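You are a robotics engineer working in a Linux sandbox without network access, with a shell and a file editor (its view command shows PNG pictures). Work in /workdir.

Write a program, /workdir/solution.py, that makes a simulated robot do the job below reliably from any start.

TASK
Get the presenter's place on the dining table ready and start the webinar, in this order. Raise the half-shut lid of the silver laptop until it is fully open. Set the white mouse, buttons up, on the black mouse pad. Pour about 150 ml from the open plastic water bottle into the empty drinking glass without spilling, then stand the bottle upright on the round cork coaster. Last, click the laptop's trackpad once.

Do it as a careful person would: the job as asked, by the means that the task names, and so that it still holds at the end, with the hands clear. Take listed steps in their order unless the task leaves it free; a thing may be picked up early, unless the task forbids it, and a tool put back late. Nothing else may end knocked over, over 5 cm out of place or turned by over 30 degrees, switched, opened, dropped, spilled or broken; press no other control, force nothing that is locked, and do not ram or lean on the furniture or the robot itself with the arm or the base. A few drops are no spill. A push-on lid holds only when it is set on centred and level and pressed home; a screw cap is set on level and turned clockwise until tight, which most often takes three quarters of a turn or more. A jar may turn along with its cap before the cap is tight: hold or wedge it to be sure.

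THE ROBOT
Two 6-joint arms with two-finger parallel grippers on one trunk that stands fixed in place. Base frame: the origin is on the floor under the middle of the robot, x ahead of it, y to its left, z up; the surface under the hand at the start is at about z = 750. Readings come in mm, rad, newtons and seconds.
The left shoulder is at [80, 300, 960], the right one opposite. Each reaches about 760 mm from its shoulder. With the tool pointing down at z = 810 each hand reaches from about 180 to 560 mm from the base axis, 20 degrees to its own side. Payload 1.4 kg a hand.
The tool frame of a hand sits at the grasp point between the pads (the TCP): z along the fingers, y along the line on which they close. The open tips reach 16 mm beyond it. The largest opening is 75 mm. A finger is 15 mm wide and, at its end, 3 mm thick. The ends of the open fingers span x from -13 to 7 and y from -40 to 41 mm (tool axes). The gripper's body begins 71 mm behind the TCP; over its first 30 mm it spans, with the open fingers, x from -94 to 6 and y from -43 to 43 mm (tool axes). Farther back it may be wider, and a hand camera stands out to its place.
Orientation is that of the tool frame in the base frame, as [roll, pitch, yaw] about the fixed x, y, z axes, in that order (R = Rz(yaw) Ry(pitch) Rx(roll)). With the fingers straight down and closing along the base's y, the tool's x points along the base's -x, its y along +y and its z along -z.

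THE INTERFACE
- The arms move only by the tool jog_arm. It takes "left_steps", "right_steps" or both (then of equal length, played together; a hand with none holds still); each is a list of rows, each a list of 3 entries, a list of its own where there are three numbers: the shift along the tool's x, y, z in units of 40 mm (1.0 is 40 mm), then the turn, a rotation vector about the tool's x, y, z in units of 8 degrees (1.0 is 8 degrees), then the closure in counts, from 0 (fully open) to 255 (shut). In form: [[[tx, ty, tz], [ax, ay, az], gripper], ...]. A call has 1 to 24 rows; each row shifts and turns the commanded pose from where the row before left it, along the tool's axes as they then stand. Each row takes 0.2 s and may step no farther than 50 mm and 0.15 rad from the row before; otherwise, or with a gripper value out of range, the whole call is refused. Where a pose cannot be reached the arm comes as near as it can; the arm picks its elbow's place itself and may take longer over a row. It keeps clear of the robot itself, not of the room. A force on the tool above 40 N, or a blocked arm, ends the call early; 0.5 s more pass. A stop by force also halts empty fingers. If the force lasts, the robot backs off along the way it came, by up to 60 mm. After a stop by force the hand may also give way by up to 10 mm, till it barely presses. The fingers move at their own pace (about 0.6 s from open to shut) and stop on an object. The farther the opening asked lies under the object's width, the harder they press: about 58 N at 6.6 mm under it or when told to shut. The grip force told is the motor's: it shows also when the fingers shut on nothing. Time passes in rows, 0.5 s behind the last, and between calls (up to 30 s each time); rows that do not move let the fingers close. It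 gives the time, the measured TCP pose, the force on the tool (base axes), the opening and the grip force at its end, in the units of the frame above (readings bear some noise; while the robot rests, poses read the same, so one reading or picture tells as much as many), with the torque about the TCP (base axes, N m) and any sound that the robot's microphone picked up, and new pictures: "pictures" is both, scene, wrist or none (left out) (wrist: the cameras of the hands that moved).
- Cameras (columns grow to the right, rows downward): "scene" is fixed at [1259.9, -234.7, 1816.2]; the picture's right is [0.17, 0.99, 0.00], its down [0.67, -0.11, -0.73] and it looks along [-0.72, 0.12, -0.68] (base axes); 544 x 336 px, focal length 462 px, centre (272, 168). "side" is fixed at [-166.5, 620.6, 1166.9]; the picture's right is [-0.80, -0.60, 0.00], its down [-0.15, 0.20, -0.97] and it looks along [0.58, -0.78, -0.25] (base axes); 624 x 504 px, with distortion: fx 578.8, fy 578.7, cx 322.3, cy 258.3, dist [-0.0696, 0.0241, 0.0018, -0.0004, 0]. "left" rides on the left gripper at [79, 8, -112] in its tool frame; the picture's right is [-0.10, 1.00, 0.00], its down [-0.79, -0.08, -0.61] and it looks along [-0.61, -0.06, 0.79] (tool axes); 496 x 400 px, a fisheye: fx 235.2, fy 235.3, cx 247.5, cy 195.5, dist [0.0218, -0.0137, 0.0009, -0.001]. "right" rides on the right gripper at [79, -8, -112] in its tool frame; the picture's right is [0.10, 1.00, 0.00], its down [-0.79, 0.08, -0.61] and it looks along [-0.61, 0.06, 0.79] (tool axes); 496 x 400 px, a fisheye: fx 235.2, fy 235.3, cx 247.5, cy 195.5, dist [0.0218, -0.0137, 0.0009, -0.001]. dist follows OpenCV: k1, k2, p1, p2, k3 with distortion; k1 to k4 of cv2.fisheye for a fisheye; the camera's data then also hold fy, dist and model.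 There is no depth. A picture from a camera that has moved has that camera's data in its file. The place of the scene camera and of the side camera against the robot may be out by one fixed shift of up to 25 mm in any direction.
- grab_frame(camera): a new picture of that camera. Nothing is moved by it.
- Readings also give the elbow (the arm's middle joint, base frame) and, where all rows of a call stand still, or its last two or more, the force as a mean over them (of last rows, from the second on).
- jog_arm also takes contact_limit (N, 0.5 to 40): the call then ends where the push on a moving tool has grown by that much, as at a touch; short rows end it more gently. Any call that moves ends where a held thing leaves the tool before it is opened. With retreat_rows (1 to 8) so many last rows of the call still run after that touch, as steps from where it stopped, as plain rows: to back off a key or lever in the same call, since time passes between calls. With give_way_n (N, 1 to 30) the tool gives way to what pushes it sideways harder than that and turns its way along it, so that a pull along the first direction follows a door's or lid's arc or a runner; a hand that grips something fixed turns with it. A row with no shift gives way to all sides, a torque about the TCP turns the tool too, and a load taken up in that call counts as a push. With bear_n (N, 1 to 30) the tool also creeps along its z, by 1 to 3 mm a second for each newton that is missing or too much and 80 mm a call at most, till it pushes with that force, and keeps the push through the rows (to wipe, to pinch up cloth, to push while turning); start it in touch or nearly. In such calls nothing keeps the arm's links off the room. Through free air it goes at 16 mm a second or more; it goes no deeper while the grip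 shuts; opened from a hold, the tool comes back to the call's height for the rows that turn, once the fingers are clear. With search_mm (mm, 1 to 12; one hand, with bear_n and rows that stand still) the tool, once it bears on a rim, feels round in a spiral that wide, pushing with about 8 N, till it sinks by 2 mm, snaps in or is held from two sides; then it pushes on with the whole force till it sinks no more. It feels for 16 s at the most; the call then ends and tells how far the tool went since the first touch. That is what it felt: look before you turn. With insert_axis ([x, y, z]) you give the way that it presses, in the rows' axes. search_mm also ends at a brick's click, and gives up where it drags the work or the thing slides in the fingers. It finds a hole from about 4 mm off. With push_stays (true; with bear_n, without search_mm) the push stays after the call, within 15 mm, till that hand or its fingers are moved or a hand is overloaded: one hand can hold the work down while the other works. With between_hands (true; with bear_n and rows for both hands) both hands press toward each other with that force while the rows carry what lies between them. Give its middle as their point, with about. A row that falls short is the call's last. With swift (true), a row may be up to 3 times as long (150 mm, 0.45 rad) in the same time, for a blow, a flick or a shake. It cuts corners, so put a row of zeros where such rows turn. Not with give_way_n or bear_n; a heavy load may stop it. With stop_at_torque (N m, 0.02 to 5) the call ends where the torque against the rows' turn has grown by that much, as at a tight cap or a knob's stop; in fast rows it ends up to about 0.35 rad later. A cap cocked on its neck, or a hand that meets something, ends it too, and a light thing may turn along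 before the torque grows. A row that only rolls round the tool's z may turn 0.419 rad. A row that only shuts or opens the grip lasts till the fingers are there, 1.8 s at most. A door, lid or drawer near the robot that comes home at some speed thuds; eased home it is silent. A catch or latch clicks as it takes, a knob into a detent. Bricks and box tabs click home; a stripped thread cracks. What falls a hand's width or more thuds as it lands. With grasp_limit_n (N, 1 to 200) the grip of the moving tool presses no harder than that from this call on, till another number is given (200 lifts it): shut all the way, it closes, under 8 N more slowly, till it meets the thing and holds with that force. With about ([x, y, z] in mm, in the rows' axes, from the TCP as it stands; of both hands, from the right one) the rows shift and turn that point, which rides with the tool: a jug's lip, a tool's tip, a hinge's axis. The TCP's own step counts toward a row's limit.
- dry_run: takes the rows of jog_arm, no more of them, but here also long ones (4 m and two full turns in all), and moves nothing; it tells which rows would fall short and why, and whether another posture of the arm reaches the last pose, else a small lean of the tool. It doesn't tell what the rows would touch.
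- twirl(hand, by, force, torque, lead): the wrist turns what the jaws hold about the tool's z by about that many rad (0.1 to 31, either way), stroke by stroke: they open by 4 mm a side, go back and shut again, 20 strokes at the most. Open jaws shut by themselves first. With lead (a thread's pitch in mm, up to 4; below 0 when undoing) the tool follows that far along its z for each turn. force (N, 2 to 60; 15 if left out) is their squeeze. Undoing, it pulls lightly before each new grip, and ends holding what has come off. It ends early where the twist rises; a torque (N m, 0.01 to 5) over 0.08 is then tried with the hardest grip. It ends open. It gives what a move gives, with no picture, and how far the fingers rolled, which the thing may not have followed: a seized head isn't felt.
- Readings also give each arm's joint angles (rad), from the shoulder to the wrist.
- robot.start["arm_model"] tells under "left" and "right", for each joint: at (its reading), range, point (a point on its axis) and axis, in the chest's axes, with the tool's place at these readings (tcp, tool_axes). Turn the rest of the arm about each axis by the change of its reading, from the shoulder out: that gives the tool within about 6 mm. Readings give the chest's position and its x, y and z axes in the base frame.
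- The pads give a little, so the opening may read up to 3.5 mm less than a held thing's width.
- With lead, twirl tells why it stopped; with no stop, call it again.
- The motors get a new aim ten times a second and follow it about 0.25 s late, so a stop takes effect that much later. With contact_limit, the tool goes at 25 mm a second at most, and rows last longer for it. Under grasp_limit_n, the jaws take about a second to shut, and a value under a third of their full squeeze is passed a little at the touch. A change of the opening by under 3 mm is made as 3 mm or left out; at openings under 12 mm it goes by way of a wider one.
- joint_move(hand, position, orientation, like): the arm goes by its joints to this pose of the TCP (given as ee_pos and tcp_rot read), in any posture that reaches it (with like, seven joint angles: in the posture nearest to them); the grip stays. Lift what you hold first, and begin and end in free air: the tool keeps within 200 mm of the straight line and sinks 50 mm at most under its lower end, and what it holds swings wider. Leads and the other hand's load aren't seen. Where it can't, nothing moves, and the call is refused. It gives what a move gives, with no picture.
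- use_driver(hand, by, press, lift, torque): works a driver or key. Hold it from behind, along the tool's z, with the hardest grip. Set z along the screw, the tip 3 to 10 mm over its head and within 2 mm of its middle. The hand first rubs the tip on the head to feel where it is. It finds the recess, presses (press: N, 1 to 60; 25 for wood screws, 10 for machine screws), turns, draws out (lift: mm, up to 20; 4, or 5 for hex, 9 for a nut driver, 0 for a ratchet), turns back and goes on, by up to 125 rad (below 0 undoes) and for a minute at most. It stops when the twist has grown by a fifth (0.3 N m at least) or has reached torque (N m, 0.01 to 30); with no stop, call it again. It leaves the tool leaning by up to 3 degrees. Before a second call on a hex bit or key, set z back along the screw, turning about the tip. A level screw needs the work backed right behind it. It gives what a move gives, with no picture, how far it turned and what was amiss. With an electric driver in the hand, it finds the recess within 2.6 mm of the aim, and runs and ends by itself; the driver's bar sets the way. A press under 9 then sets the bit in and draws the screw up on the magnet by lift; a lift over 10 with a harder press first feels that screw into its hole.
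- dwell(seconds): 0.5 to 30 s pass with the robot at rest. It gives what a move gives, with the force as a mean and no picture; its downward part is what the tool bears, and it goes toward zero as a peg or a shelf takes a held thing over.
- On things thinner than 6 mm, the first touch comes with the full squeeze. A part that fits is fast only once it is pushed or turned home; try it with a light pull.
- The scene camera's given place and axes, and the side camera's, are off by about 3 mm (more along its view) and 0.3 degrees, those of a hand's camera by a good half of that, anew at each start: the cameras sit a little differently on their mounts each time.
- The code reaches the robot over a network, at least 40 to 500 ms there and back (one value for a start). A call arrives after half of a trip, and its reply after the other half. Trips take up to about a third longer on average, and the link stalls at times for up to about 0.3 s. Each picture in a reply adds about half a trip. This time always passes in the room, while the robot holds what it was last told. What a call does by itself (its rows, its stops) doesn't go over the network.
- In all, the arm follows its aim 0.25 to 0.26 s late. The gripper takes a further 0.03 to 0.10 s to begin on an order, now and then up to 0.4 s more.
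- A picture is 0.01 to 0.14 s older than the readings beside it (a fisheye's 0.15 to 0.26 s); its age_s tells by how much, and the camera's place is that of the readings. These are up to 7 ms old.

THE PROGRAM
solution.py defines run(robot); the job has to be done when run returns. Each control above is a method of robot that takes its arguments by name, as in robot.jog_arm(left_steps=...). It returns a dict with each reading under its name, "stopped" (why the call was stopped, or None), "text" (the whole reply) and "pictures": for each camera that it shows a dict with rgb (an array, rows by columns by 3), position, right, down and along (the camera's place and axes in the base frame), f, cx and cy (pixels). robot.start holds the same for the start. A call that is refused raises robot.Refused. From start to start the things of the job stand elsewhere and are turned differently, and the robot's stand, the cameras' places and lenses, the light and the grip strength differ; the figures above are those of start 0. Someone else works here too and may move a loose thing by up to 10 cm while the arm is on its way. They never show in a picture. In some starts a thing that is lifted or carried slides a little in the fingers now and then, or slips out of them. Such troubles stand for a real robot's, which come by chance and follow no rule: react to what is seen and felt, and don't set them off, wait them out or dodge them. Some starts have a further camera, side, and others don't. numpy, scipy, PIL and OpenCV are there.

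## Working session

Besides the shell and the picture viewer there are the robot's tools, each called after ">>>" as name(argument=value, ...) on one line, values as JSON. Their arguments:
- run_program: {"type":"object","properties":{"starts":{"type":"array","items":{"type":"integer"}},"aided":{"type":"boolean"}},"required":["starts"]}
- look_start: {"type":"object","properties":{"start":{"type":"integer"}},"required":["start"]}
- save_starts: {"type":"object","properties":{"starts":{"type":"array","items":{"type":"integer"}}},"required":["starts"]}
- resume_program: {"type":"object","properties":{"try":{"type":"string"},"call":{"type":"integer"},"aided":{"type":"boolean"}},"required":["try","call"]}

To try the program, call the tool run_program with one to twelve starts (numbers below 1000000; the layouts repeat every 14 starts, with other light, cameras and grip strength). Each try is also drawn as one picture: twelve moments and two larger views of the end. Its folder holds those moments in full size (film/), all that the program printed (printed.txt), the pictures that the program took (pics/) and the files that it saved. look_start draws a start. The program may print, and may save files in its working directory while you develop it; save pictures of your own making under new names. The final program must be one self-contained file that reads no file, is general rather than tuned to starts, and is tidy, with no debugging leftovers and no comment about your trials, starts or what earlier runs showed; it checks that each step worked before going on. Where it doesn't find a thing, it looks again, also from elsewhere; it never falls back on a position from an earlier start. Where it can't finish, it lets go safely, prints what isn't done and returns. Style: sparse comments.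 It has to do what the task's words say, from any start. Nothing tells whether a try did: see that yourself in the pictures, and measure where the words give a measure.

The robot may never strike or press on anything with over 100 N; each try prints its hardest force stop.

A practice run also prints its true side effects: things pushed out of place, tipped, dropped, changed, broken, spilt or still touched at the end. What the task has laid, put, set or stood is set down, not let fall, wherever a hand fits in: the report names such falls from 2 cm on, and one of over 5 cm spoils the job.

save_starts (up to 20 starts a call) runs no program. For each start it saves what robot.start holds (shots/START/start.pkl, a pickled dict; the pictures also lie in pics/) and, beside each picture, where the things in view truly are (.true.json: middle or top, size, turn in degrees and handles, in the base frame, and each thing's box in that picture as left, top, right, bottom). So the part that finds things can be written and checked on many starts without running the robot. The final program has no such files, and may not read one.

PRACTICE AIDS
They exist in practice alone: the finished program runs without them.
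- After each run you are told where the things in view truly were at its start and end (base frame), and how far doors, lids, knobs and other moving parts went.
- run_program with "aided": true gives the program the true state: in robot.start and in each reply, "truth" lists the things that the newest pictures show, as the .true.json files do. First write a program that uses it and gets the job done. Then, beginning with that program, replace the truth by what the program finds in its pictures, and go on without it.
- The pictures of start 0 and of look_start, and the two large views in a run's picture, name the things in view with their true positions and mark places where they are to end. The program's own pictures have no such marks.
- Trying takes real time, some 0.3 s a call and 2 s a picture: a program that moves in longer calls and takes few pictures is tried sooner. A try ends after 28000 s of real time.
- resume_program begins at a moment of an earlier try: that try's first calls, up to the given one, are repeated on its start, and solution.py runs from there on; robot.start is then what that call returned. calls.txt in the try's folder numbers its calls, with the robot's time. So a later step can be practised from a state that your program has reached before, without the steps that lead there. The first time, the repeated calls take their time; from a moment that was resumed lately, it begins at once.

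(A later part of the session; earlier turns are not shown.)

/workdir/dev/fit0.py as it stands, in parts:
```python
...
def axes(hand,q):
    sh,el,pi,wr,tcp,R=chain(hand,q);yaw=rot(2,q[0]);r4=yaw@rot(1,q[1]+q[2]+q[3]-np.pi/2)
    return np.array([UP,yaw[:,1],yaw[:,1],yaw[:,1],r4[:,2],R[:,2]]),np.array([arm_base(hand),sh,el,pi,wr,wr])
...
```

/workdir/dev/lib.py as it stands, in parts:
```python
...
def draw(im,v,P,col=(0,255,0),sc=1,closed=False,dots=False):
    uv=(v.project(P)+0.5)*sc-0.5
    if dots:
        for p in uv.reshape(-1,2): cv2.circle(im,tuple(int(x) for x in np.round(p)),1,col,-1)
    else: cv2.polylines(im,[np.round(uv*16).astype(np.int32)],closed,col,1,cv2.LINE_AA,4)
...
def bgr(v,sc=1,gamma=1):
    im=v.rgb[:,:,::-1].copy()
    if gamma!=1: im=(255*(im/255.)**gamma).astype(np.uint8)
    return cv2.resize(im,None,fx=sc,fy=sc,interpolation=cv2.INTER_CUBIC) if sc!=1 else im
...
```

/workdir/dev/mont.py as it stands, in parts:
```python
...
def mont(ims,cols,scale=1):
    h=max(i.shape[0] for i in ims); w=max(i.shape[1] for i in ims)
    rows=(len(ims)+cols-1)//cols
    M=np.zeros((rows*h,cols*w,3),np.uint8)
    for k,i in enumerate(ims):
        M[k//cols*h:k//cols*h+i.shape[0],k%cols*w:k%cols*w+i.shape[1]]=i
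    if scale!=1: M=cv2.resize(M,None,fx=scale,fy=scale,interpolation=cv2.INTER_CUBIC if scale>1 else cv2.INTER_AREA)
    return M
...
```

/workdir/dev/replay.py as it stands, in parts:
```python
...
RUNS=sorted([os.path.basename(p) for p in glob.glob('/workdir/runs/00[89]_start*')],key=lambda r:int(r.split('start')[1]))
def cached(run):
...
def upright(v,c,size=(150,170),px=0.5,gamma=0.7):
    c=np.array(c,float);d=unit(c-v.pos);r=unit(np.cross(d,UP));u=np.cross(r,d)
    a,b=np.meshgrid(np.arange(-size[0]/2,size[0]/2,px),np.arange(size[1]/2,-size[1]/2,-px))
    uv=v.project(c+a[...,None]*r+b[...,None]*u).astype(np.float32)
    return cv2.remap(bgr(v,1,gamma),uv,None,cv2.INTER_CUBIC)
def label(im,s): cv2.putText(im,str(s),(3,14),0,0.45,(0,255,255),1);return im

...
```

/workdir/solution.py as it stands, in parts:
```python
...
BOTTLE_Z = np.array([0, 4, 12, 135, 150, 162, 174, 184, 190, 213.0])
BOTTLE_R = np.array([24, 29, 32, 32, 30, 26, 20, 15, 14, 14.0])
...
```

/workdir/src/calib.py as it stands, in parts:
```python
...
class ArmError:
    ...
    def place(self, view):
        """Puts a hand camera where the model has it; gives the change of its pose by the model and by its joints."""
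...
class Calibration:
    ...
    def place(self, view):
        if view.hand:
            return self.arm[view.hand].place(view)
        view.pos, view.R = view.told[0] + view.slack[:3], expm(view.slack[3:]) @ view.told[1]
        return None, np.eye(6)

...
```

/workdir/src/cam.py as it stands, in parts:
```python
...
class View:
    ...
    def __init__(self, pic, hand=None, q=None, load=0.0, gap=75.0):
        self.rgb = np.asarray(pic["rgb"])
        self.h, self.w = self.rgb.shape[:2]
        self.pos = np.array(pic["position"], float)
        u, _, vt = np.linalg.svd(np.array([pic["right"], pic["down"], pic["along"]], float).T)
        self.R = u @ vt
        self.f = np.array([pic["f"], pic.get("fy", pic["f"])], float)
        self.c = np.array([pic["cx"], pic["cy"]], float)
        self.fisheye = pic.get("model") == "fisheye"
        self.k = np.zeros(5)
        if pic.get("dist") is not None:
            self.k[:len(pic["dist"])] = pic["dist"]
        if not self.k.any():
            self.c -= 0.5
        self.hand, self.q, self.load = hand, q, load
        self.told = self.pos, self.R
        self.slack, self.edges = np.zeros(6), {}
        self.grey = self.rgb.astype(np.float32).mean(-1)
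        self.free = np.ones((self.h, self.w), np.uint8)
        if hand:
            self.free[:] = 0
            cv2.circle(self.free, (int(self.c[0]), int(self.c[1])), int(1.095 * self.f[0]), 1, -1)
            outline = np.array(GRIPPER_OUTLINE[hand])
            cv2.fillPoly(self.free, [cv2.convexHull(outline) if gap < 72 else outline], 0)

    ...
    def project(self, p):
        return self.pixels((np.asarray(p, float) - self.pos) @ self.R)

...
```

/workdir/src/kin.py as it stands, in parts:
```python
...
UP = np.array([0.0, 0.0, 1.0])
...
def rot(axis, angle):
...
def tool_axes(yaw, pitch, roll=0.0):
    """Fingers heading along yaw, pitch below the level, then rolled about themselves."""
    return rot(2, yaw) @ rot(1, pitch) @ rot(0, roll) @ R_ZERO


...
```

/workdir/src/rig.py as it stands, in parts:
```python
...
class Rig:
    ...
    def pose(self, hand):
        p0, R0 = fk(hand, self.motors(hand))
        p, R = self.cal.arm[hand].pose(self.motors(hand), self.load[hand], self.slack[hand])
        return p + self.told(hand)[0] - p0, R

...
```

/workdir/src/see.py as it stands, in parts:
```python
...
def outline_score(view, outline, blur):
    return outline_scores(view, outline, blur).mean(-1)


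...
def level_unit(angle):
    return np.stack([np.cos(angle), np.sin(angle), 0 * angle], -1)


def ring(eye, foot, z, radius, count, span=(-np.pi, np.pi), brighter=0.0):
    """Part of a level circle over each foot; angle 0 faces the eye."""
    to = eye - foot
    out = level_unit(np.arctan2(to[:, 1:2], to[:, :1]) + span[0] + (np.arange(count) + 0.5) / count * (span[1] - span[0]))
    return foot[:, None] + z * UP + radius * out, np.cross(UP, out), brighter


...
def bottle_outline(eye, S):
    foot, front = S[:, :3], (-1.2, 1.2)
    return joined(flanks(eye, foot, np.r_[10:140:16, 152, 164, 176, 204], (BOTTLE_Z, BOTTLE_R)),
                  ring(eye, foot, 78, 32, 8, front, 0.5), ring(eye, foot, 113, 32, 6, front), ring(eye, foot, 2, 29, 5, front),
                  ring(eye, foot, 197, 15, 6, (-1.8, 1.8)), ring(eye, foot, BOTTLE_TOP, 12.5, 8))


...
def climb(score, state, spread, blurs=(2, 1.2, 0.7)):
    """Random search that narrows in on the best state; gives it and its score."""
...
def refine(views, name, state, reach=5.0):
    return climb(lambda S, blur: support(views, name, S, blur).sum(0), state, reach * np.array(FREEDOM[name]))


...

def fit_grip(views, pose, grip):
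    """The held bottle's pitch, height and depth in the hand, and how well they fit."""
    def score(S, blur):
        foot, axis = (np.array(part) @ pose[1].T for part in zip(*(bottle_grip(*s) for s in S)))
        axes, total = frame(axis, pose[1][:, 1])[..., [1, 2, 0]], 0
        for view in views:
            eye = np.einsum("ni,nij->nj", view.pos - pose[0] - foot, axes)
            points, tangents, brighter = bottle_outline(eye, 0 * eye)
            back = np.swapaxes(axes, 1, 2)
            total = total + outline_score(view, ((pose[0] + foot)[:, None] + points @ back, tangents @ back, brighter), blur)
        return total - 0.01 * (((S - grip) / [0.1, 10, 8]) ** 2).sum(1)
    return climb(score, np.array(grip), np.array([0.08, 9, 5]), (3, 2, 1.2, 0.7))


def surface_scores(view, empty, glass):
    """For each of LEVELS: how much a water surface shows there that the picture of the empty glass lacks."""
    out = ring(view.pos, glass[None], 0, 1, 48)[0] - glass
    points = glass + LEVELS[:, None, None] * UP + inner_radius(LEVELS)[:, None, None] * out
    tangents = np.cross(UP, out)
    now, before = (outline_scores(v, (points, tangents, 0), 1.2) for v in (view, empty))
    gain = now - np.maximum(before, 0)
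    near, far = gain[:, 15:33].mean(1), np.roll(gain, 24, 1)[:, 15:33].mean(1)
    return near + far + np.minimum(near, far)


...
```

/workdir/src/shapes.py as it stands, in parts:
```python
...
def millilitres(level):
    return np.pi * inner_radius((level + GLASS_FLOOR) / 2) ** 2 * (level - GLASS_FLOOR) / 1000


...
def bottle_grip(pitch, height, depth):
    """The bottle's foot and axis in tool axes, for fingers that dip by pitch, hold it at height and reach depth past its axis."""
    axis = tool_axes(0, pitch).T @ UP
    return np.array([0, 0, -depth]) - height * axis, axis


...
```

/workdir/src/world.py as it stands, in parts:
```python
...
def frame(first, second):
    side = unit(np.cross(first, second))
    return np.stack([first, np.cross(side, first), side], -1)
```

```bash
cd /workdir; export OMP_NUM_THREADS=1 OPENBLAS_NUM_THREADS=1; cat > dev/a23.py <<'EOF'
exec(open('/workdir/dev/replay.py').read())
V,cal=cached('007_start4')
O=[v for v in V if v.name=='left' and v.call>=45 and v.call<=134]
print([v.call for v in O])
gl=np.r_[O[-1].T['drinking glass']['centre'][:2],750.]
st,sc=refine(O[:1],'glass',gl,4);print(st,sc,gl, O[0].pos-st)
ims=[]
for v in O[::1][-16:]:
    s=surface_scores(v,O[0],st);k=s.argmax()
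    print(v.call,v.T['water bottle']['tilt'],LEVELS[k],round(s[k],2),round(millilitres(LEVELS[k])))
    ims.append(label(upright(v,st+[0,0,70],(110,180),0.6),v.call))
cv2.imwrite('view/a.png',mont(ims,8,1))
EOF
python3 dev/a23.py
```

```text
[49, 51, 54, 57, 60, 63, 69, 73, 76, 79, 84, 87, 90, 95, 98, 101, 104, 107, 110, 113, 118, 121, 124, 126, 128, 130, 132, 134]
[ 341.869 -186.114  750.   ] 0.3682943045004509 [ 341. -179.  750.] [-69.756 202.233 129.572]
90 70 96.5 0.23 262
95 73 96.5 0.19 262
98 74 96.5 0.22 262
101 76 98.0 0.22 267
104 79 96.0 0.15 260
107 80 97.5 0.32 265
110 82 9.0 1.41 0
113 85 24.5 1.2 42
118 87 44.0 1.54 98
121 88 52.0 1.63 121
124 91 65.5 1.47 162
126 91 70.5 1.55 178
128 91 73.0 1.53 186
130 91 73.0 1.26 186
132 60 39.5 0.67 84
134 3 44.0 0.7 98
```

View /workdir/view/a.png

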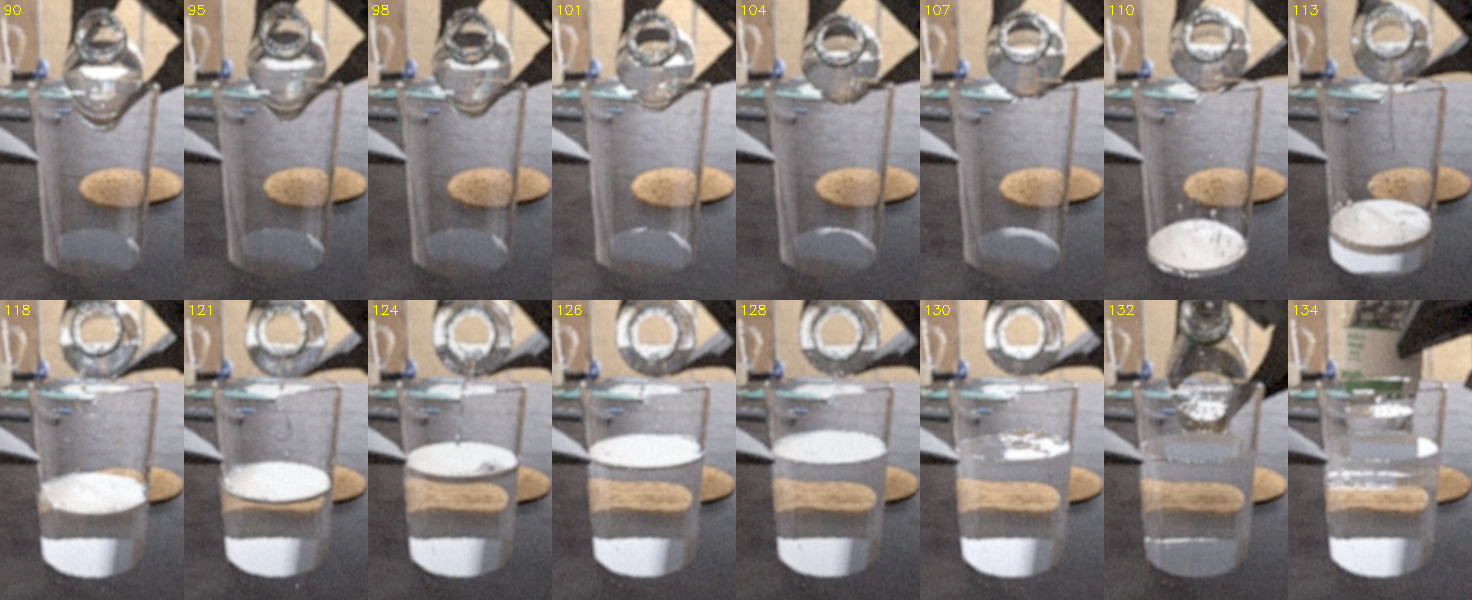

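```bash
cd /workdir; export OMP_NUM_THREADS=1 OPENBLAS_NUM_THREADS=1; cat > dev/a24.py <<'EOF'
exec(open('/workdir/dev/replay.py').read())
V,cal=cached('007_start4')
print([(v.call,v.name[0]) for v in V if 36<v.call<70])
ims=[]
for v in V:
    if v.name=='right' and 40<v.call<70:
        cal.place(v);pose=v.tool
        o=[u for u in V if u.name=='left' and u.call==v.call-1]
        t=v.T['water bottle']
        for vs in ([v],[v]+o,o):
            if not vs: continue
            t0=time.time();g,sc=fit_grip(vs,pose,(np.radians(18),105,14))
            foot,axis=bottle_grip(*g);c=pose[0]+pose[1]@(foot+106.5*axis)
            print(v.call,len(vs),vs[0].name,np.degrees(g[0]).round(1),g[1:],round(sc,2),c-t['centre'],np.degrees(np.arccos((pose[1]@axis)[2])).round(1),t['tilt'],round(time.time()-t0,2))
        im=bgr(v,1,0.75)
        g,sc=fit_grip([v]+o,pose,(np.radians(18),105,14))
        foot,axis=(pose[1]@x for x in bottle_grip(*g));axes=frame(axis,pose[1][:,1])[...,[1,2,0]]
        for u in [v]+o:
            im=bgr(u,1,0.75)
            pts=bottle_outline(((u.pos-pose[0]-foot)@axes)[None],np.zeros((1,3)))[0][0]@axes.T+pose[0]+foot
            draw(im,u,pts,dots=True);ims.append(label(im,u.call))
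cv2.imwrite('view/a.png',mont(ims[:8],4,0.9))
EOF
python3 dev/a24.py
```

```text
[(42, 'r'), (45, 'r'), (47, 'r'), (49, 'l'), (51, 'l'), (52, 'r'), (54, 'l'), (55, 'r'), (57, 'l'), (58, 'r'), (60, 'l'), (61, 'r'), (63, 'l'), (64, 'r'), (69, 'l')]
42 1 right 16.8 [121.031  20.71 ] 0.1 [-22.712  -8.689 -12.575] 0.6 1 0.22
42 1 right 16.8 [121.031  20.71 ] 0.1 [-22.712  -8.689 -12.575] 0.6 1 0.04
45 1 right 23.2 [111.499   3.406] 0.23 [-5.41  -3.319 -8.999] 5.7 1 0.19
45 1 right 23.2 [111.499   3.406] 0.23 [-5.41  -3.319 -8.999] 5.7 1 0.04
47 1 right 22.7 [112.868   2.815] 0.15 [-5.65  -4.663 -9.385] 3.1 7 0.19
47 1 right 22.7 [112.868   2.815] 0.15 [-5.65  -4.663 -9.385] 3.1 7 0.04
52 1 right 22.3 [112.271   2.134] 0.21 [-4.137 -4.647 -9.506] 2.2 4 0.2
52 2 right 24.7 [112.102   4.802] 0.34 [-5.285 -6.6   -8.366] 4.0 4 0.22
52 1 left 23.5 [108.703   2.598] 0.17 [-4.274 -5.105 -5.772] 3.1 4 0.04
55 1 right 22.3 [111.444   1.57 ] 0.16 [-3.042 -7.978 -6.498] 25.8 30 0.2
55 2 right 22.0 [112.18    3.481] 0.37 [-3.964 -9.411 -5.921] 26.0 30 0.22
55 1 left 20.1 [107.196   1.466] 0.26 [-3.382 -6.129 -2.731] 27.5 30 0.04
58 1 right 21.8 [111.092   2.181] 0.24 [-2.861 -9.081 -4.102] 45.3 49 0.19
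58 2 right 20.2 [111.102   0.213] 0.5 [-1.849 -8.454 -5.523] 46.5 49 0.22
58 1 left 18.3 [107.043  -1.365] 0.26 [-1.628 -5.015 -3.908] 48.0 49 0.04
61 1 right 21.8 [111.141   2.1  ] 0.23 [-3.186 -9.802 -3.113] 50.3 54 0.2
61 2 right 20.4 [111.077  -0.054] 0.55 [-2.062 -9.174 -4.669] 51.4 54 0.22
61 1 left 18.8 [104.054  -1.918] 0.31 [-2.21  -3.216 -1.774] 52.6 54 0.04
64 1 right 23.6 [110.76    0.714] 0.22 [-1.794 -9.058 -3.402] 54.5 59 0.2
64 2 right 20.9 [111.464  -0.745] 0.5 [-0.897 -9.4   -4.795] 56.5 59 0.22
64 1 left 18.7 [103.365  -1.584] 0.29 [-1.986 -2.589 -1.048] 58.1 59 0.04
```

View /workdir/view/a.png

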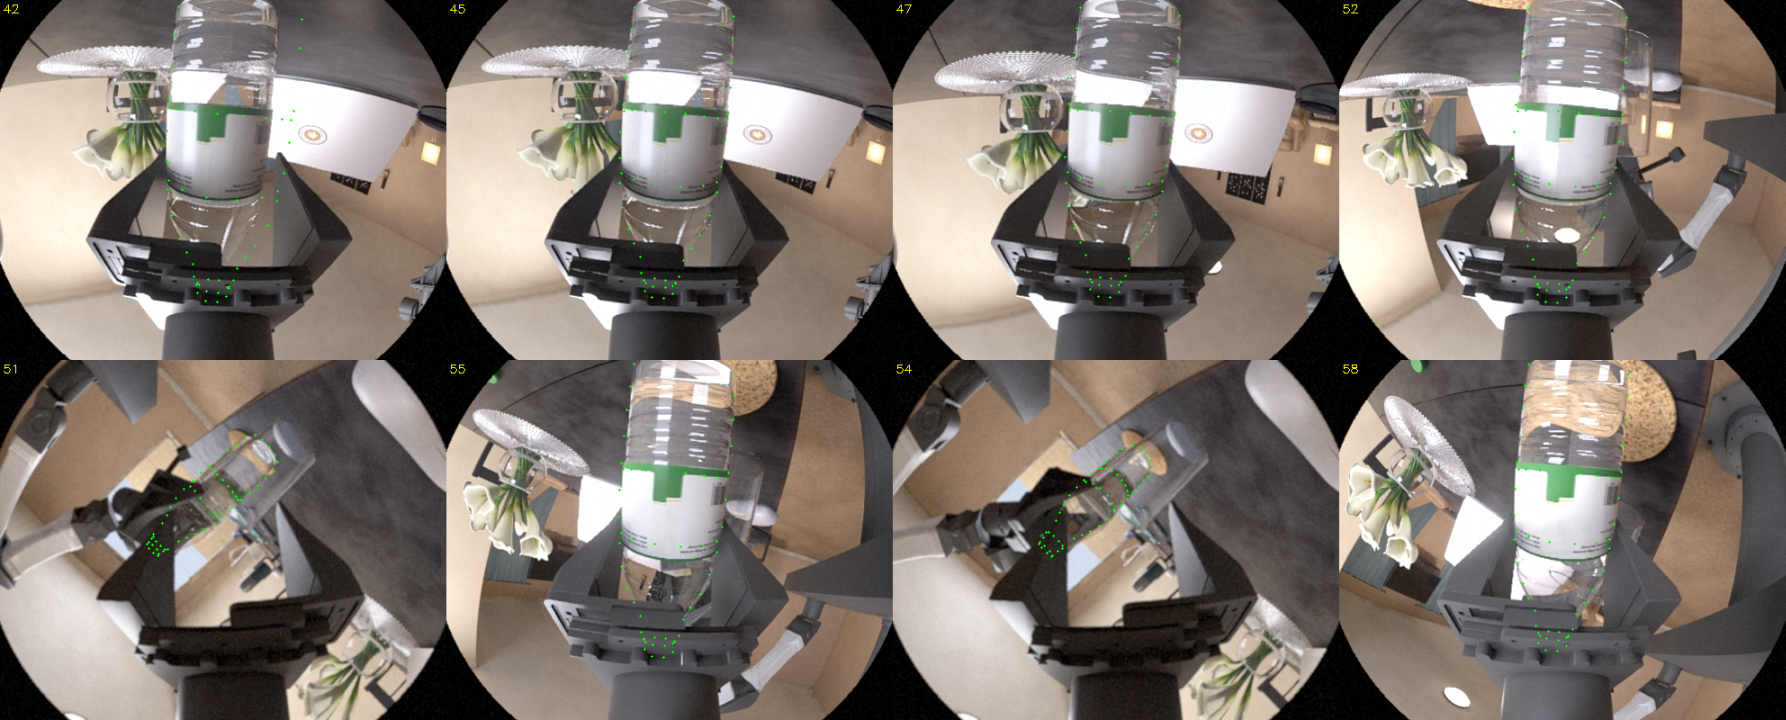

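```bash
cd /workdir; export OMP_NUM_THREADS=1 OPENBLAS_NUM_THREADS=1; cat > dev/a25.py <<'EOF'
exec(open('/workdir/dev/replay.py').read())
ims=[]
def unwrap(v,c):
    to=v.pos-c;a0=np.arctan2(to[1],to[0]);z=np.arange(215,-2,-0.5);a=a0+np.linspace(-1.1,1.1,110)
    r=np.interp(z,BOTTLE_Z,BOTTLE_R)
    P=c+r[:,None,None]*level_unit(a)[None]+z[:,None,None]*UP
    im=cv2.remap(bgr(v,1,0.75),v.project(P).astype(np.float32),None,cv2.INTER_CUBIC)
    for h in range(0,215,10): cv2.line(im,(0,int((215-h)*2)),(6,int((215-h)*2)),(0,255,255),1)
    for h in (78,113): cv2.line(im,(90,int((215-h)*2)),(110,int((215-h)*2)),(0,0,255),1)
    return label(im,'%d %d'%(np.hypot(*to[:2]),to[2]))
V,cal=cached('007_start4')
for v in V:
    if v.name=='right' and 25<v.call<46:
        c=np.r_[v.T['water bottle']['centre'][:2],750.];st,sc=refine([v],'bottle',c,3);print(v.call,st-c,sc);ims.append(unwrap(v,c+[-2.5,-1.5,0]))
for run in RUNS[:9]:
    V,cal=cached(run)
    for v in V:
        if v.note and 'bottle' in str(v.note) and v.hand:
            c=np.r_[v.T['water bottle']['centre'][:2],750.];st,sc=refine(V[:15]+[v],'bottle',c,3);print(run,v.note,st-c,sc);ims.append(unwrap(v,st));break
cv2.imwrite('view/a.png',mont(ims[:14],14,1.2))
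EOF
python3 dev/a25.py
```

```text
27 [-2.61  -1.001  0.   ] 0.26594896907287974
29 [-3.472  0.139  0.   ] 0.2764758742212776
33 [-2.702 -0.861  0.   ] 0.3489419980296006
36 [-0.961 -0.224  0.   ] 0.30000678157983773
42 [-0.961 -0.033  0.   ] 0.16031596423773845
45 [-3.28  -1.697  0.   ] 0.07389053863055248
008_start14 bottle [-5.751 -1.753  0.   ] 6.610029395356702
008_start15 bottle [-4.132  0.953  0.   ] 5.097776750454856
008_start16 bottle [-2.297 -0.538  0.   ] 6.622012035445032
008_start17 bottle [ 0.208 -1.063  0.   ] 7.014670660289061
009_start18 bottle [-2.188  0.844  0.   ] 6.657664298749884
008_start19 bottle [-4.135 -0.715  0.   ] 5.972101912227437
008_start20 bottle [-3.469 -0.757  0.   ] 6.279709980222405
008_start21 bottle [-3.655 -1.027  0.   ] 6.0670319100897965
009_start22 bottle [-3.562 -1.15   0.   ] 5.466554332847395
```

View /workdir/view/a.png

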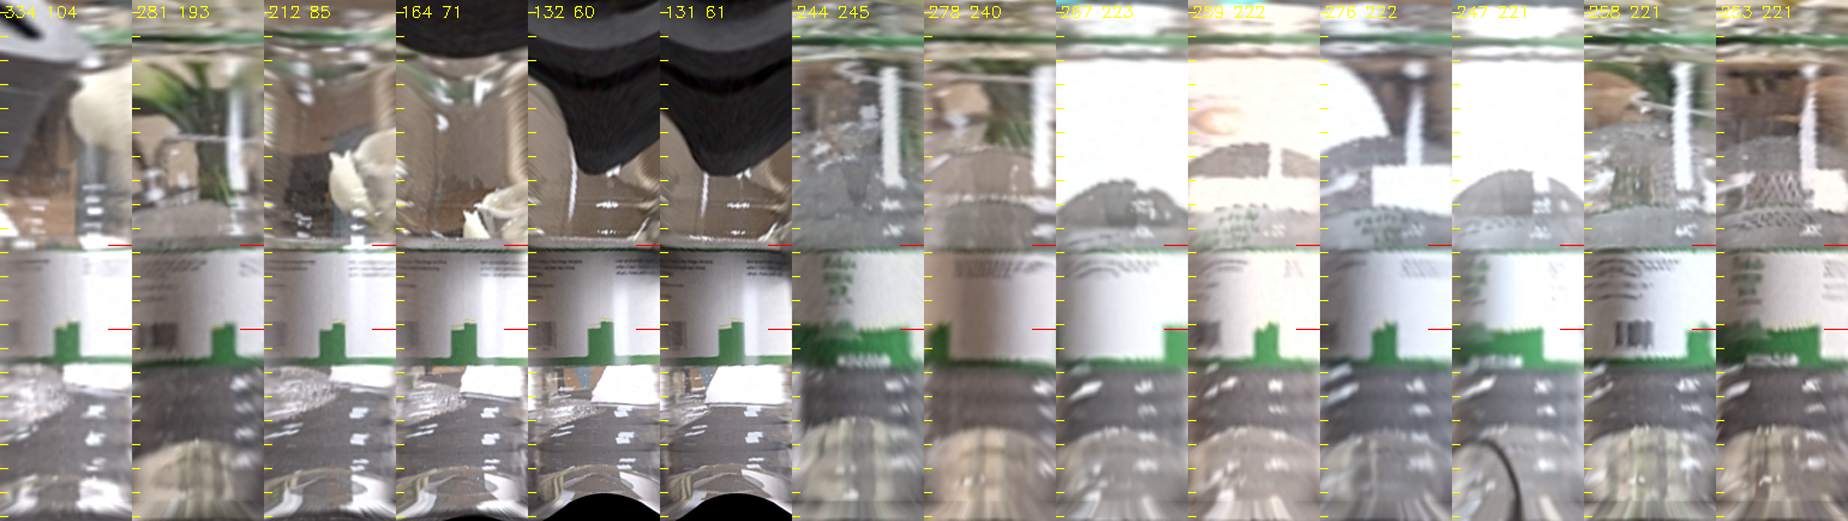

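```bash
cd /workdir; export OMP_NUM_THREADS=1 OPENBLAS_NUM_THREADS=1; python3 - <<'EOF'
import re
s=open('src/see.py').read()
s=s.replace("ring(eye, foot, 78, 32, 8, front, 0.5), ring(eye, foot, 113, 32, 6, front), ring(eye, foot, 2, 29, 5, front),","ring(eye, foot, 66, 32, 8, front, 0.5), ring(eye, foot, 110.5, 32, 8, front, -0.5), ring(eye, foot, 2, 29, 5, front),")
s=s.replace("ring(eye, foot, 197, 15, 6, (-1.8, 1.8))","ring(eye, foot, 198, 15, 6, (-1.8, 1.8))")
open('src/see.py','w').write(s)
s=open('src/cam.py').read()
s=s.replace("if gap < 72 else","if gap < 59 else")
open('src/cam.py','w').write(s)
EOF
rm -f cache/007_start4.pkl; python3 dev/a24.py; python3 dev/a25.py
```

```text
[(42, 'r'), (45, 'r'), (47, 'r'), (49, 'l'), (51, 'l'), (52, 'r'), (54, 'l'), (55, 'r'), (57, 'l'), (58, 'r'), (60, 'l'), (61, 'r'), (63, 'l'), (64, 'r'), (69, 'l')]
42 1 right 14.4 [107.814  11.809] 0.11 [-15.512  -4.061  -2.005] 3.0 1 0.17
42 1 right 14.4 [107.814  11.809] 0.11 [-15.512  -4.061  -2.005] 3.0 1 0.04
45 1 right 21.3 [104.466   4.414] 0.19 [-6.774 -4.157 -1.694] 3.8 1 0.17
45 1 right 21.3 [104.466   4.414] 0.19 [-6.774 -4.157 -1.694] 3.8 1 0.04
47 1 right 21.4 [106.122   5.471] 0.25 [-7.375 -6.198 -1.572] 3.8 7 0.17
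47 1 right 21.4 [106.122   5.471] 0.25 [-7.375 -6.198 -1.572] 3.8 7 0.04
52 1 right 20.4 [102.401   5.625] 0.22 [-5.567 -7.676  1.622] 2.0 4 0.16
52 2 right 23.5 [112.537   3.361] 0.36 [-4.666 -5.515 -9.319] 3.0 4 0.19
52 1 left 25.1 [98.41   5.784] 0.18 [-5.853 -8.395  5.648] 4.4 4 0.03
55 1 right 17.3 [100.423  -2.738] 0.33 [-1.568 -0.398  0.466] 29.8 30 0.17
55 2 right 17.8 [100.469  -1.908] 0.51 [-2.016 -0.939  0.982] 29.3 30 0.19
55 1 left 19.6 [107.615   0.322] 0.26 [-2.787 -5.676 -3.826] 27.9 30 0.03
58 1 right 18.2 [99.953 -0.98 ] 0.33 [-2.836  0.011  1.126] 48.1 49 0.17
58 2 right 17.9 [99.508 -2.247] 0.65 [-2.183  0.822  0.445] 48.3 49 0.18
58 1 left 20.3 [105.323  -0.228] 0.25 [-2.535 -4.218 -1.871] 46.4 49 0.03
61 1 right 18.5 [99.55  -1.843] 0.37 [-2.955  0.28   1.   ] 52.9 54 0.17
61 2 right 17.8 [99.487 -2.576] 0.67 [-2.512  0.6    0.418] 53.5 54 0.18
61 1 left 18.7 [103.101  -1.984] 0.3 [-2.33  -2.464 -1.241] 52.7 54 0.03
64 1 right 18.9 [100.329  -1.394] 0.33 [-2.685 -0.123  0.726] 58.0 59 0.17
64 2 right 18.3 [100.098  -2.541] 0.65 [-2.013  0.37  -0.077] 58.4 59 0.18
64 1 left 19.1 [104.646  -1.025] 0.3 [-2.11  -3.786 -1.274] 57.8 59 0.04
27 [-0.838 -0.219  0.   ] 0.40956976575692494
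29 [-3.167  0.177  0.   ] 0.5028766177840854
33 [-2.262 -0.408  0.   ] 0.5294232235529828
36 [-1.227 -0.292  0.   ] 0.45434537044212836
42 [-2.294 -1.721  0.   ] 0.2661567528752522
45 [-2.194 -1.218  0.   ] 0.2489999935646666
008_start14 bottle [-6.16  -1.596  0.   ] 6.831268075750444
008_start15 bottle [-4.368  0.698  0.   ] 6.086675661646777
008_start16 bottle [-2.365 -0.609  0.   ] 7.8179273080379525
008_start17 bottle [ 0.167 -1.026  0.   ] 7.637885571307889
009_start18 bottle [-2.59   0.795  0.   ] 7.210466732338875
008_start19 bottle [-3.959 -0.62   0.   ] 6.2173887682433
008_start20 bottle [-3.142 -0.657  0.   ] 6.798080230553218
008_start21 bottle [-3.677 -0.807  0.   ] 5.988228356473587
009_start22 bottle [-3.688 -1.114  0.   ] 5.5859483254289115
```

```bash
cd /workdir; export OMP_NUM_THREADS=1 OPENBLAS_NUM_THREADS=1; python3 - <<'EOF'
s=open('src/see.py').read()
a=s.index('def fit_grip');b=s.index('def surface_scores')
s=s[:a]+'''def fit_grip(views, pose, grip):
    """The held bottle's pitch, height and depth in the hand, and how well they fit."""
    usual = np.r_[grip, 0, 0]

    def score(S, blur):
        axes = pose[1] @ rot(2, S[:, 4]) @ np.swapaxes(tool_axes(0, S[:, 0]), 1, 2)
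        foot = pose[0] + np.c_[0 * S[:, 3], S[:, 3], -S[:, 2]] @ pose[1].T - S[:, 1:2] * axes[..., 2]
        back, total = np.swapaxes(axes, 1, 2), -0.01 * (((S - usual) / [0.1, 12, 8, 1.5, 0.02]) ** 2).sum(1)
        for view in views:
            eye = np.einsum("ni,nij->nj", view.pos - foot, axes)
            points, tangents, brighter = bottle_outline(eye, 0 * eye)
            total += outline_score(view, (foot[:, None] + points @ back, tangents @ back, brighter), blur)
        return total

    spread = np.array([0.06, 6, 5, 1.5, 0.02])
    S = usual + 2 * spread * np.random.default_rng(0).normal(0, 1, (1500, 5)) * [1, 1, 1, 0.5, 0.5]
    state, fit = max((climb(score, seed, 0.6 * spread) for seed in [usual, *S[np.argsort(-score(S, 2))[:5]]]), key=lambda f: f[1])
    return tuple(state[:3]), fit


'''+s[b:]
open('src/see.py','w').write(s)
EOF
sed -i 's/g\[1:\],round(sc,2)/np.round(g[1:],1),round(sc,2)/' dev/a24.py; python3 dev/a24.py
```

```text
[(42, 'r'), (45, 'r'), (47, 'r'), (49, 'l'), (51, 'l'), (52, 'r'), (54, 'l'), (55, 'r'), (57, 'l'), (58, 'r'), (60, 'l'), (61, 'r'), (63, 'l'), (64, 'r'), (69, 'l')]
42 1 right 18.1 [104.9  10. ] 0.21 [-14.025  -3.105   0.35 ] 0.8 1 0.2
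42 1 right 18.1 [104.9  10. ] 0.21 [-14.025  -3.105   0.35 ] 0.8 1 0.11
45 1 right 16.8 [100.6  -2.7] 0.3 [-0.909 -0.372  0.038] 0.8 1 0.2
45 1 right 16.8 [100.6  -2.7] 0.3 [-0.909 -0.372  0.038] 0.8 1 0.12
47 1 right 16.4 [101.9  -2.8] 0.3 [-0.471 -1.915 -0.742] 8.1 7 0.21
47 1 right 16.4 [101.9  -2.8] 0.3 [-0.471 -1.915 -0.742] 8.1 7 0.11
52 1 right 18.4 [100.2  -3.4] 0.34 [-1.095 -0.277  0.569] 3.3 4 0.21
52 2 right 26.7 [99.3  5.7] 0.38 [-5.928 -8.463  4.744] 5.9 4 0.32
52 1 left 24.6 [98.3  6.7] 0.19 [-6.235 -9.052  6.125] 3.9 4 0.11
55 1 right 17.8 [99.9 -3.4] 0.4 [-1.305  0.196  0.579] 29.4 30 0.21
55 2 right 18.3 [100.   -2.8] 0.61 [-1.638 -0.244  0.904] 28.9 30 0.3
55 1 left 19.8 [107.9   0.5] 0.26 [-2.845 -5.881 -3.963] 27.8 30 0.11
58 1 right 17.7 [99.4 -2.5] 0.4 [-2.028  0.986  0.268] 48.5 49 0.2
58 2 right 18.1 [99.3 -2.3] 0.67 [-2.167  0.965  0.501] 48.1 49 0.31
58 1 left 20.0 [105.9  -0.3] 0.26 [-2.423 -4.64  -2.314] 46.7 49 0.11
61 1 right 18.8 [99.  -2.6] 0.39 [-2.666  0.937  0.819] 52.6 54 0.21
61 2 right 18.0 [99.4 -2.5] 0.7 [-2.565  0.646  0.526] 53.3 54 0.34
61 1 left 19.0 [104.9  -1.4] 0.31 [-2.356 -4.03  -1.897] 52.5 54 0.13
64 1 right 19.1 [99.8 -2.3] 0.43 [-2.262  0.476  0.313] 57.9 59 0.22
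64 2 right 18.4 [99.9 -2.6] 0.78 [-2.019  0.518 -0.021] 58.4 59 0.32
64 1 left 19.3 [106.5  -1.2] 0.32 [-1.655 -5.301 -2.411] 57.7 59 0.12
```

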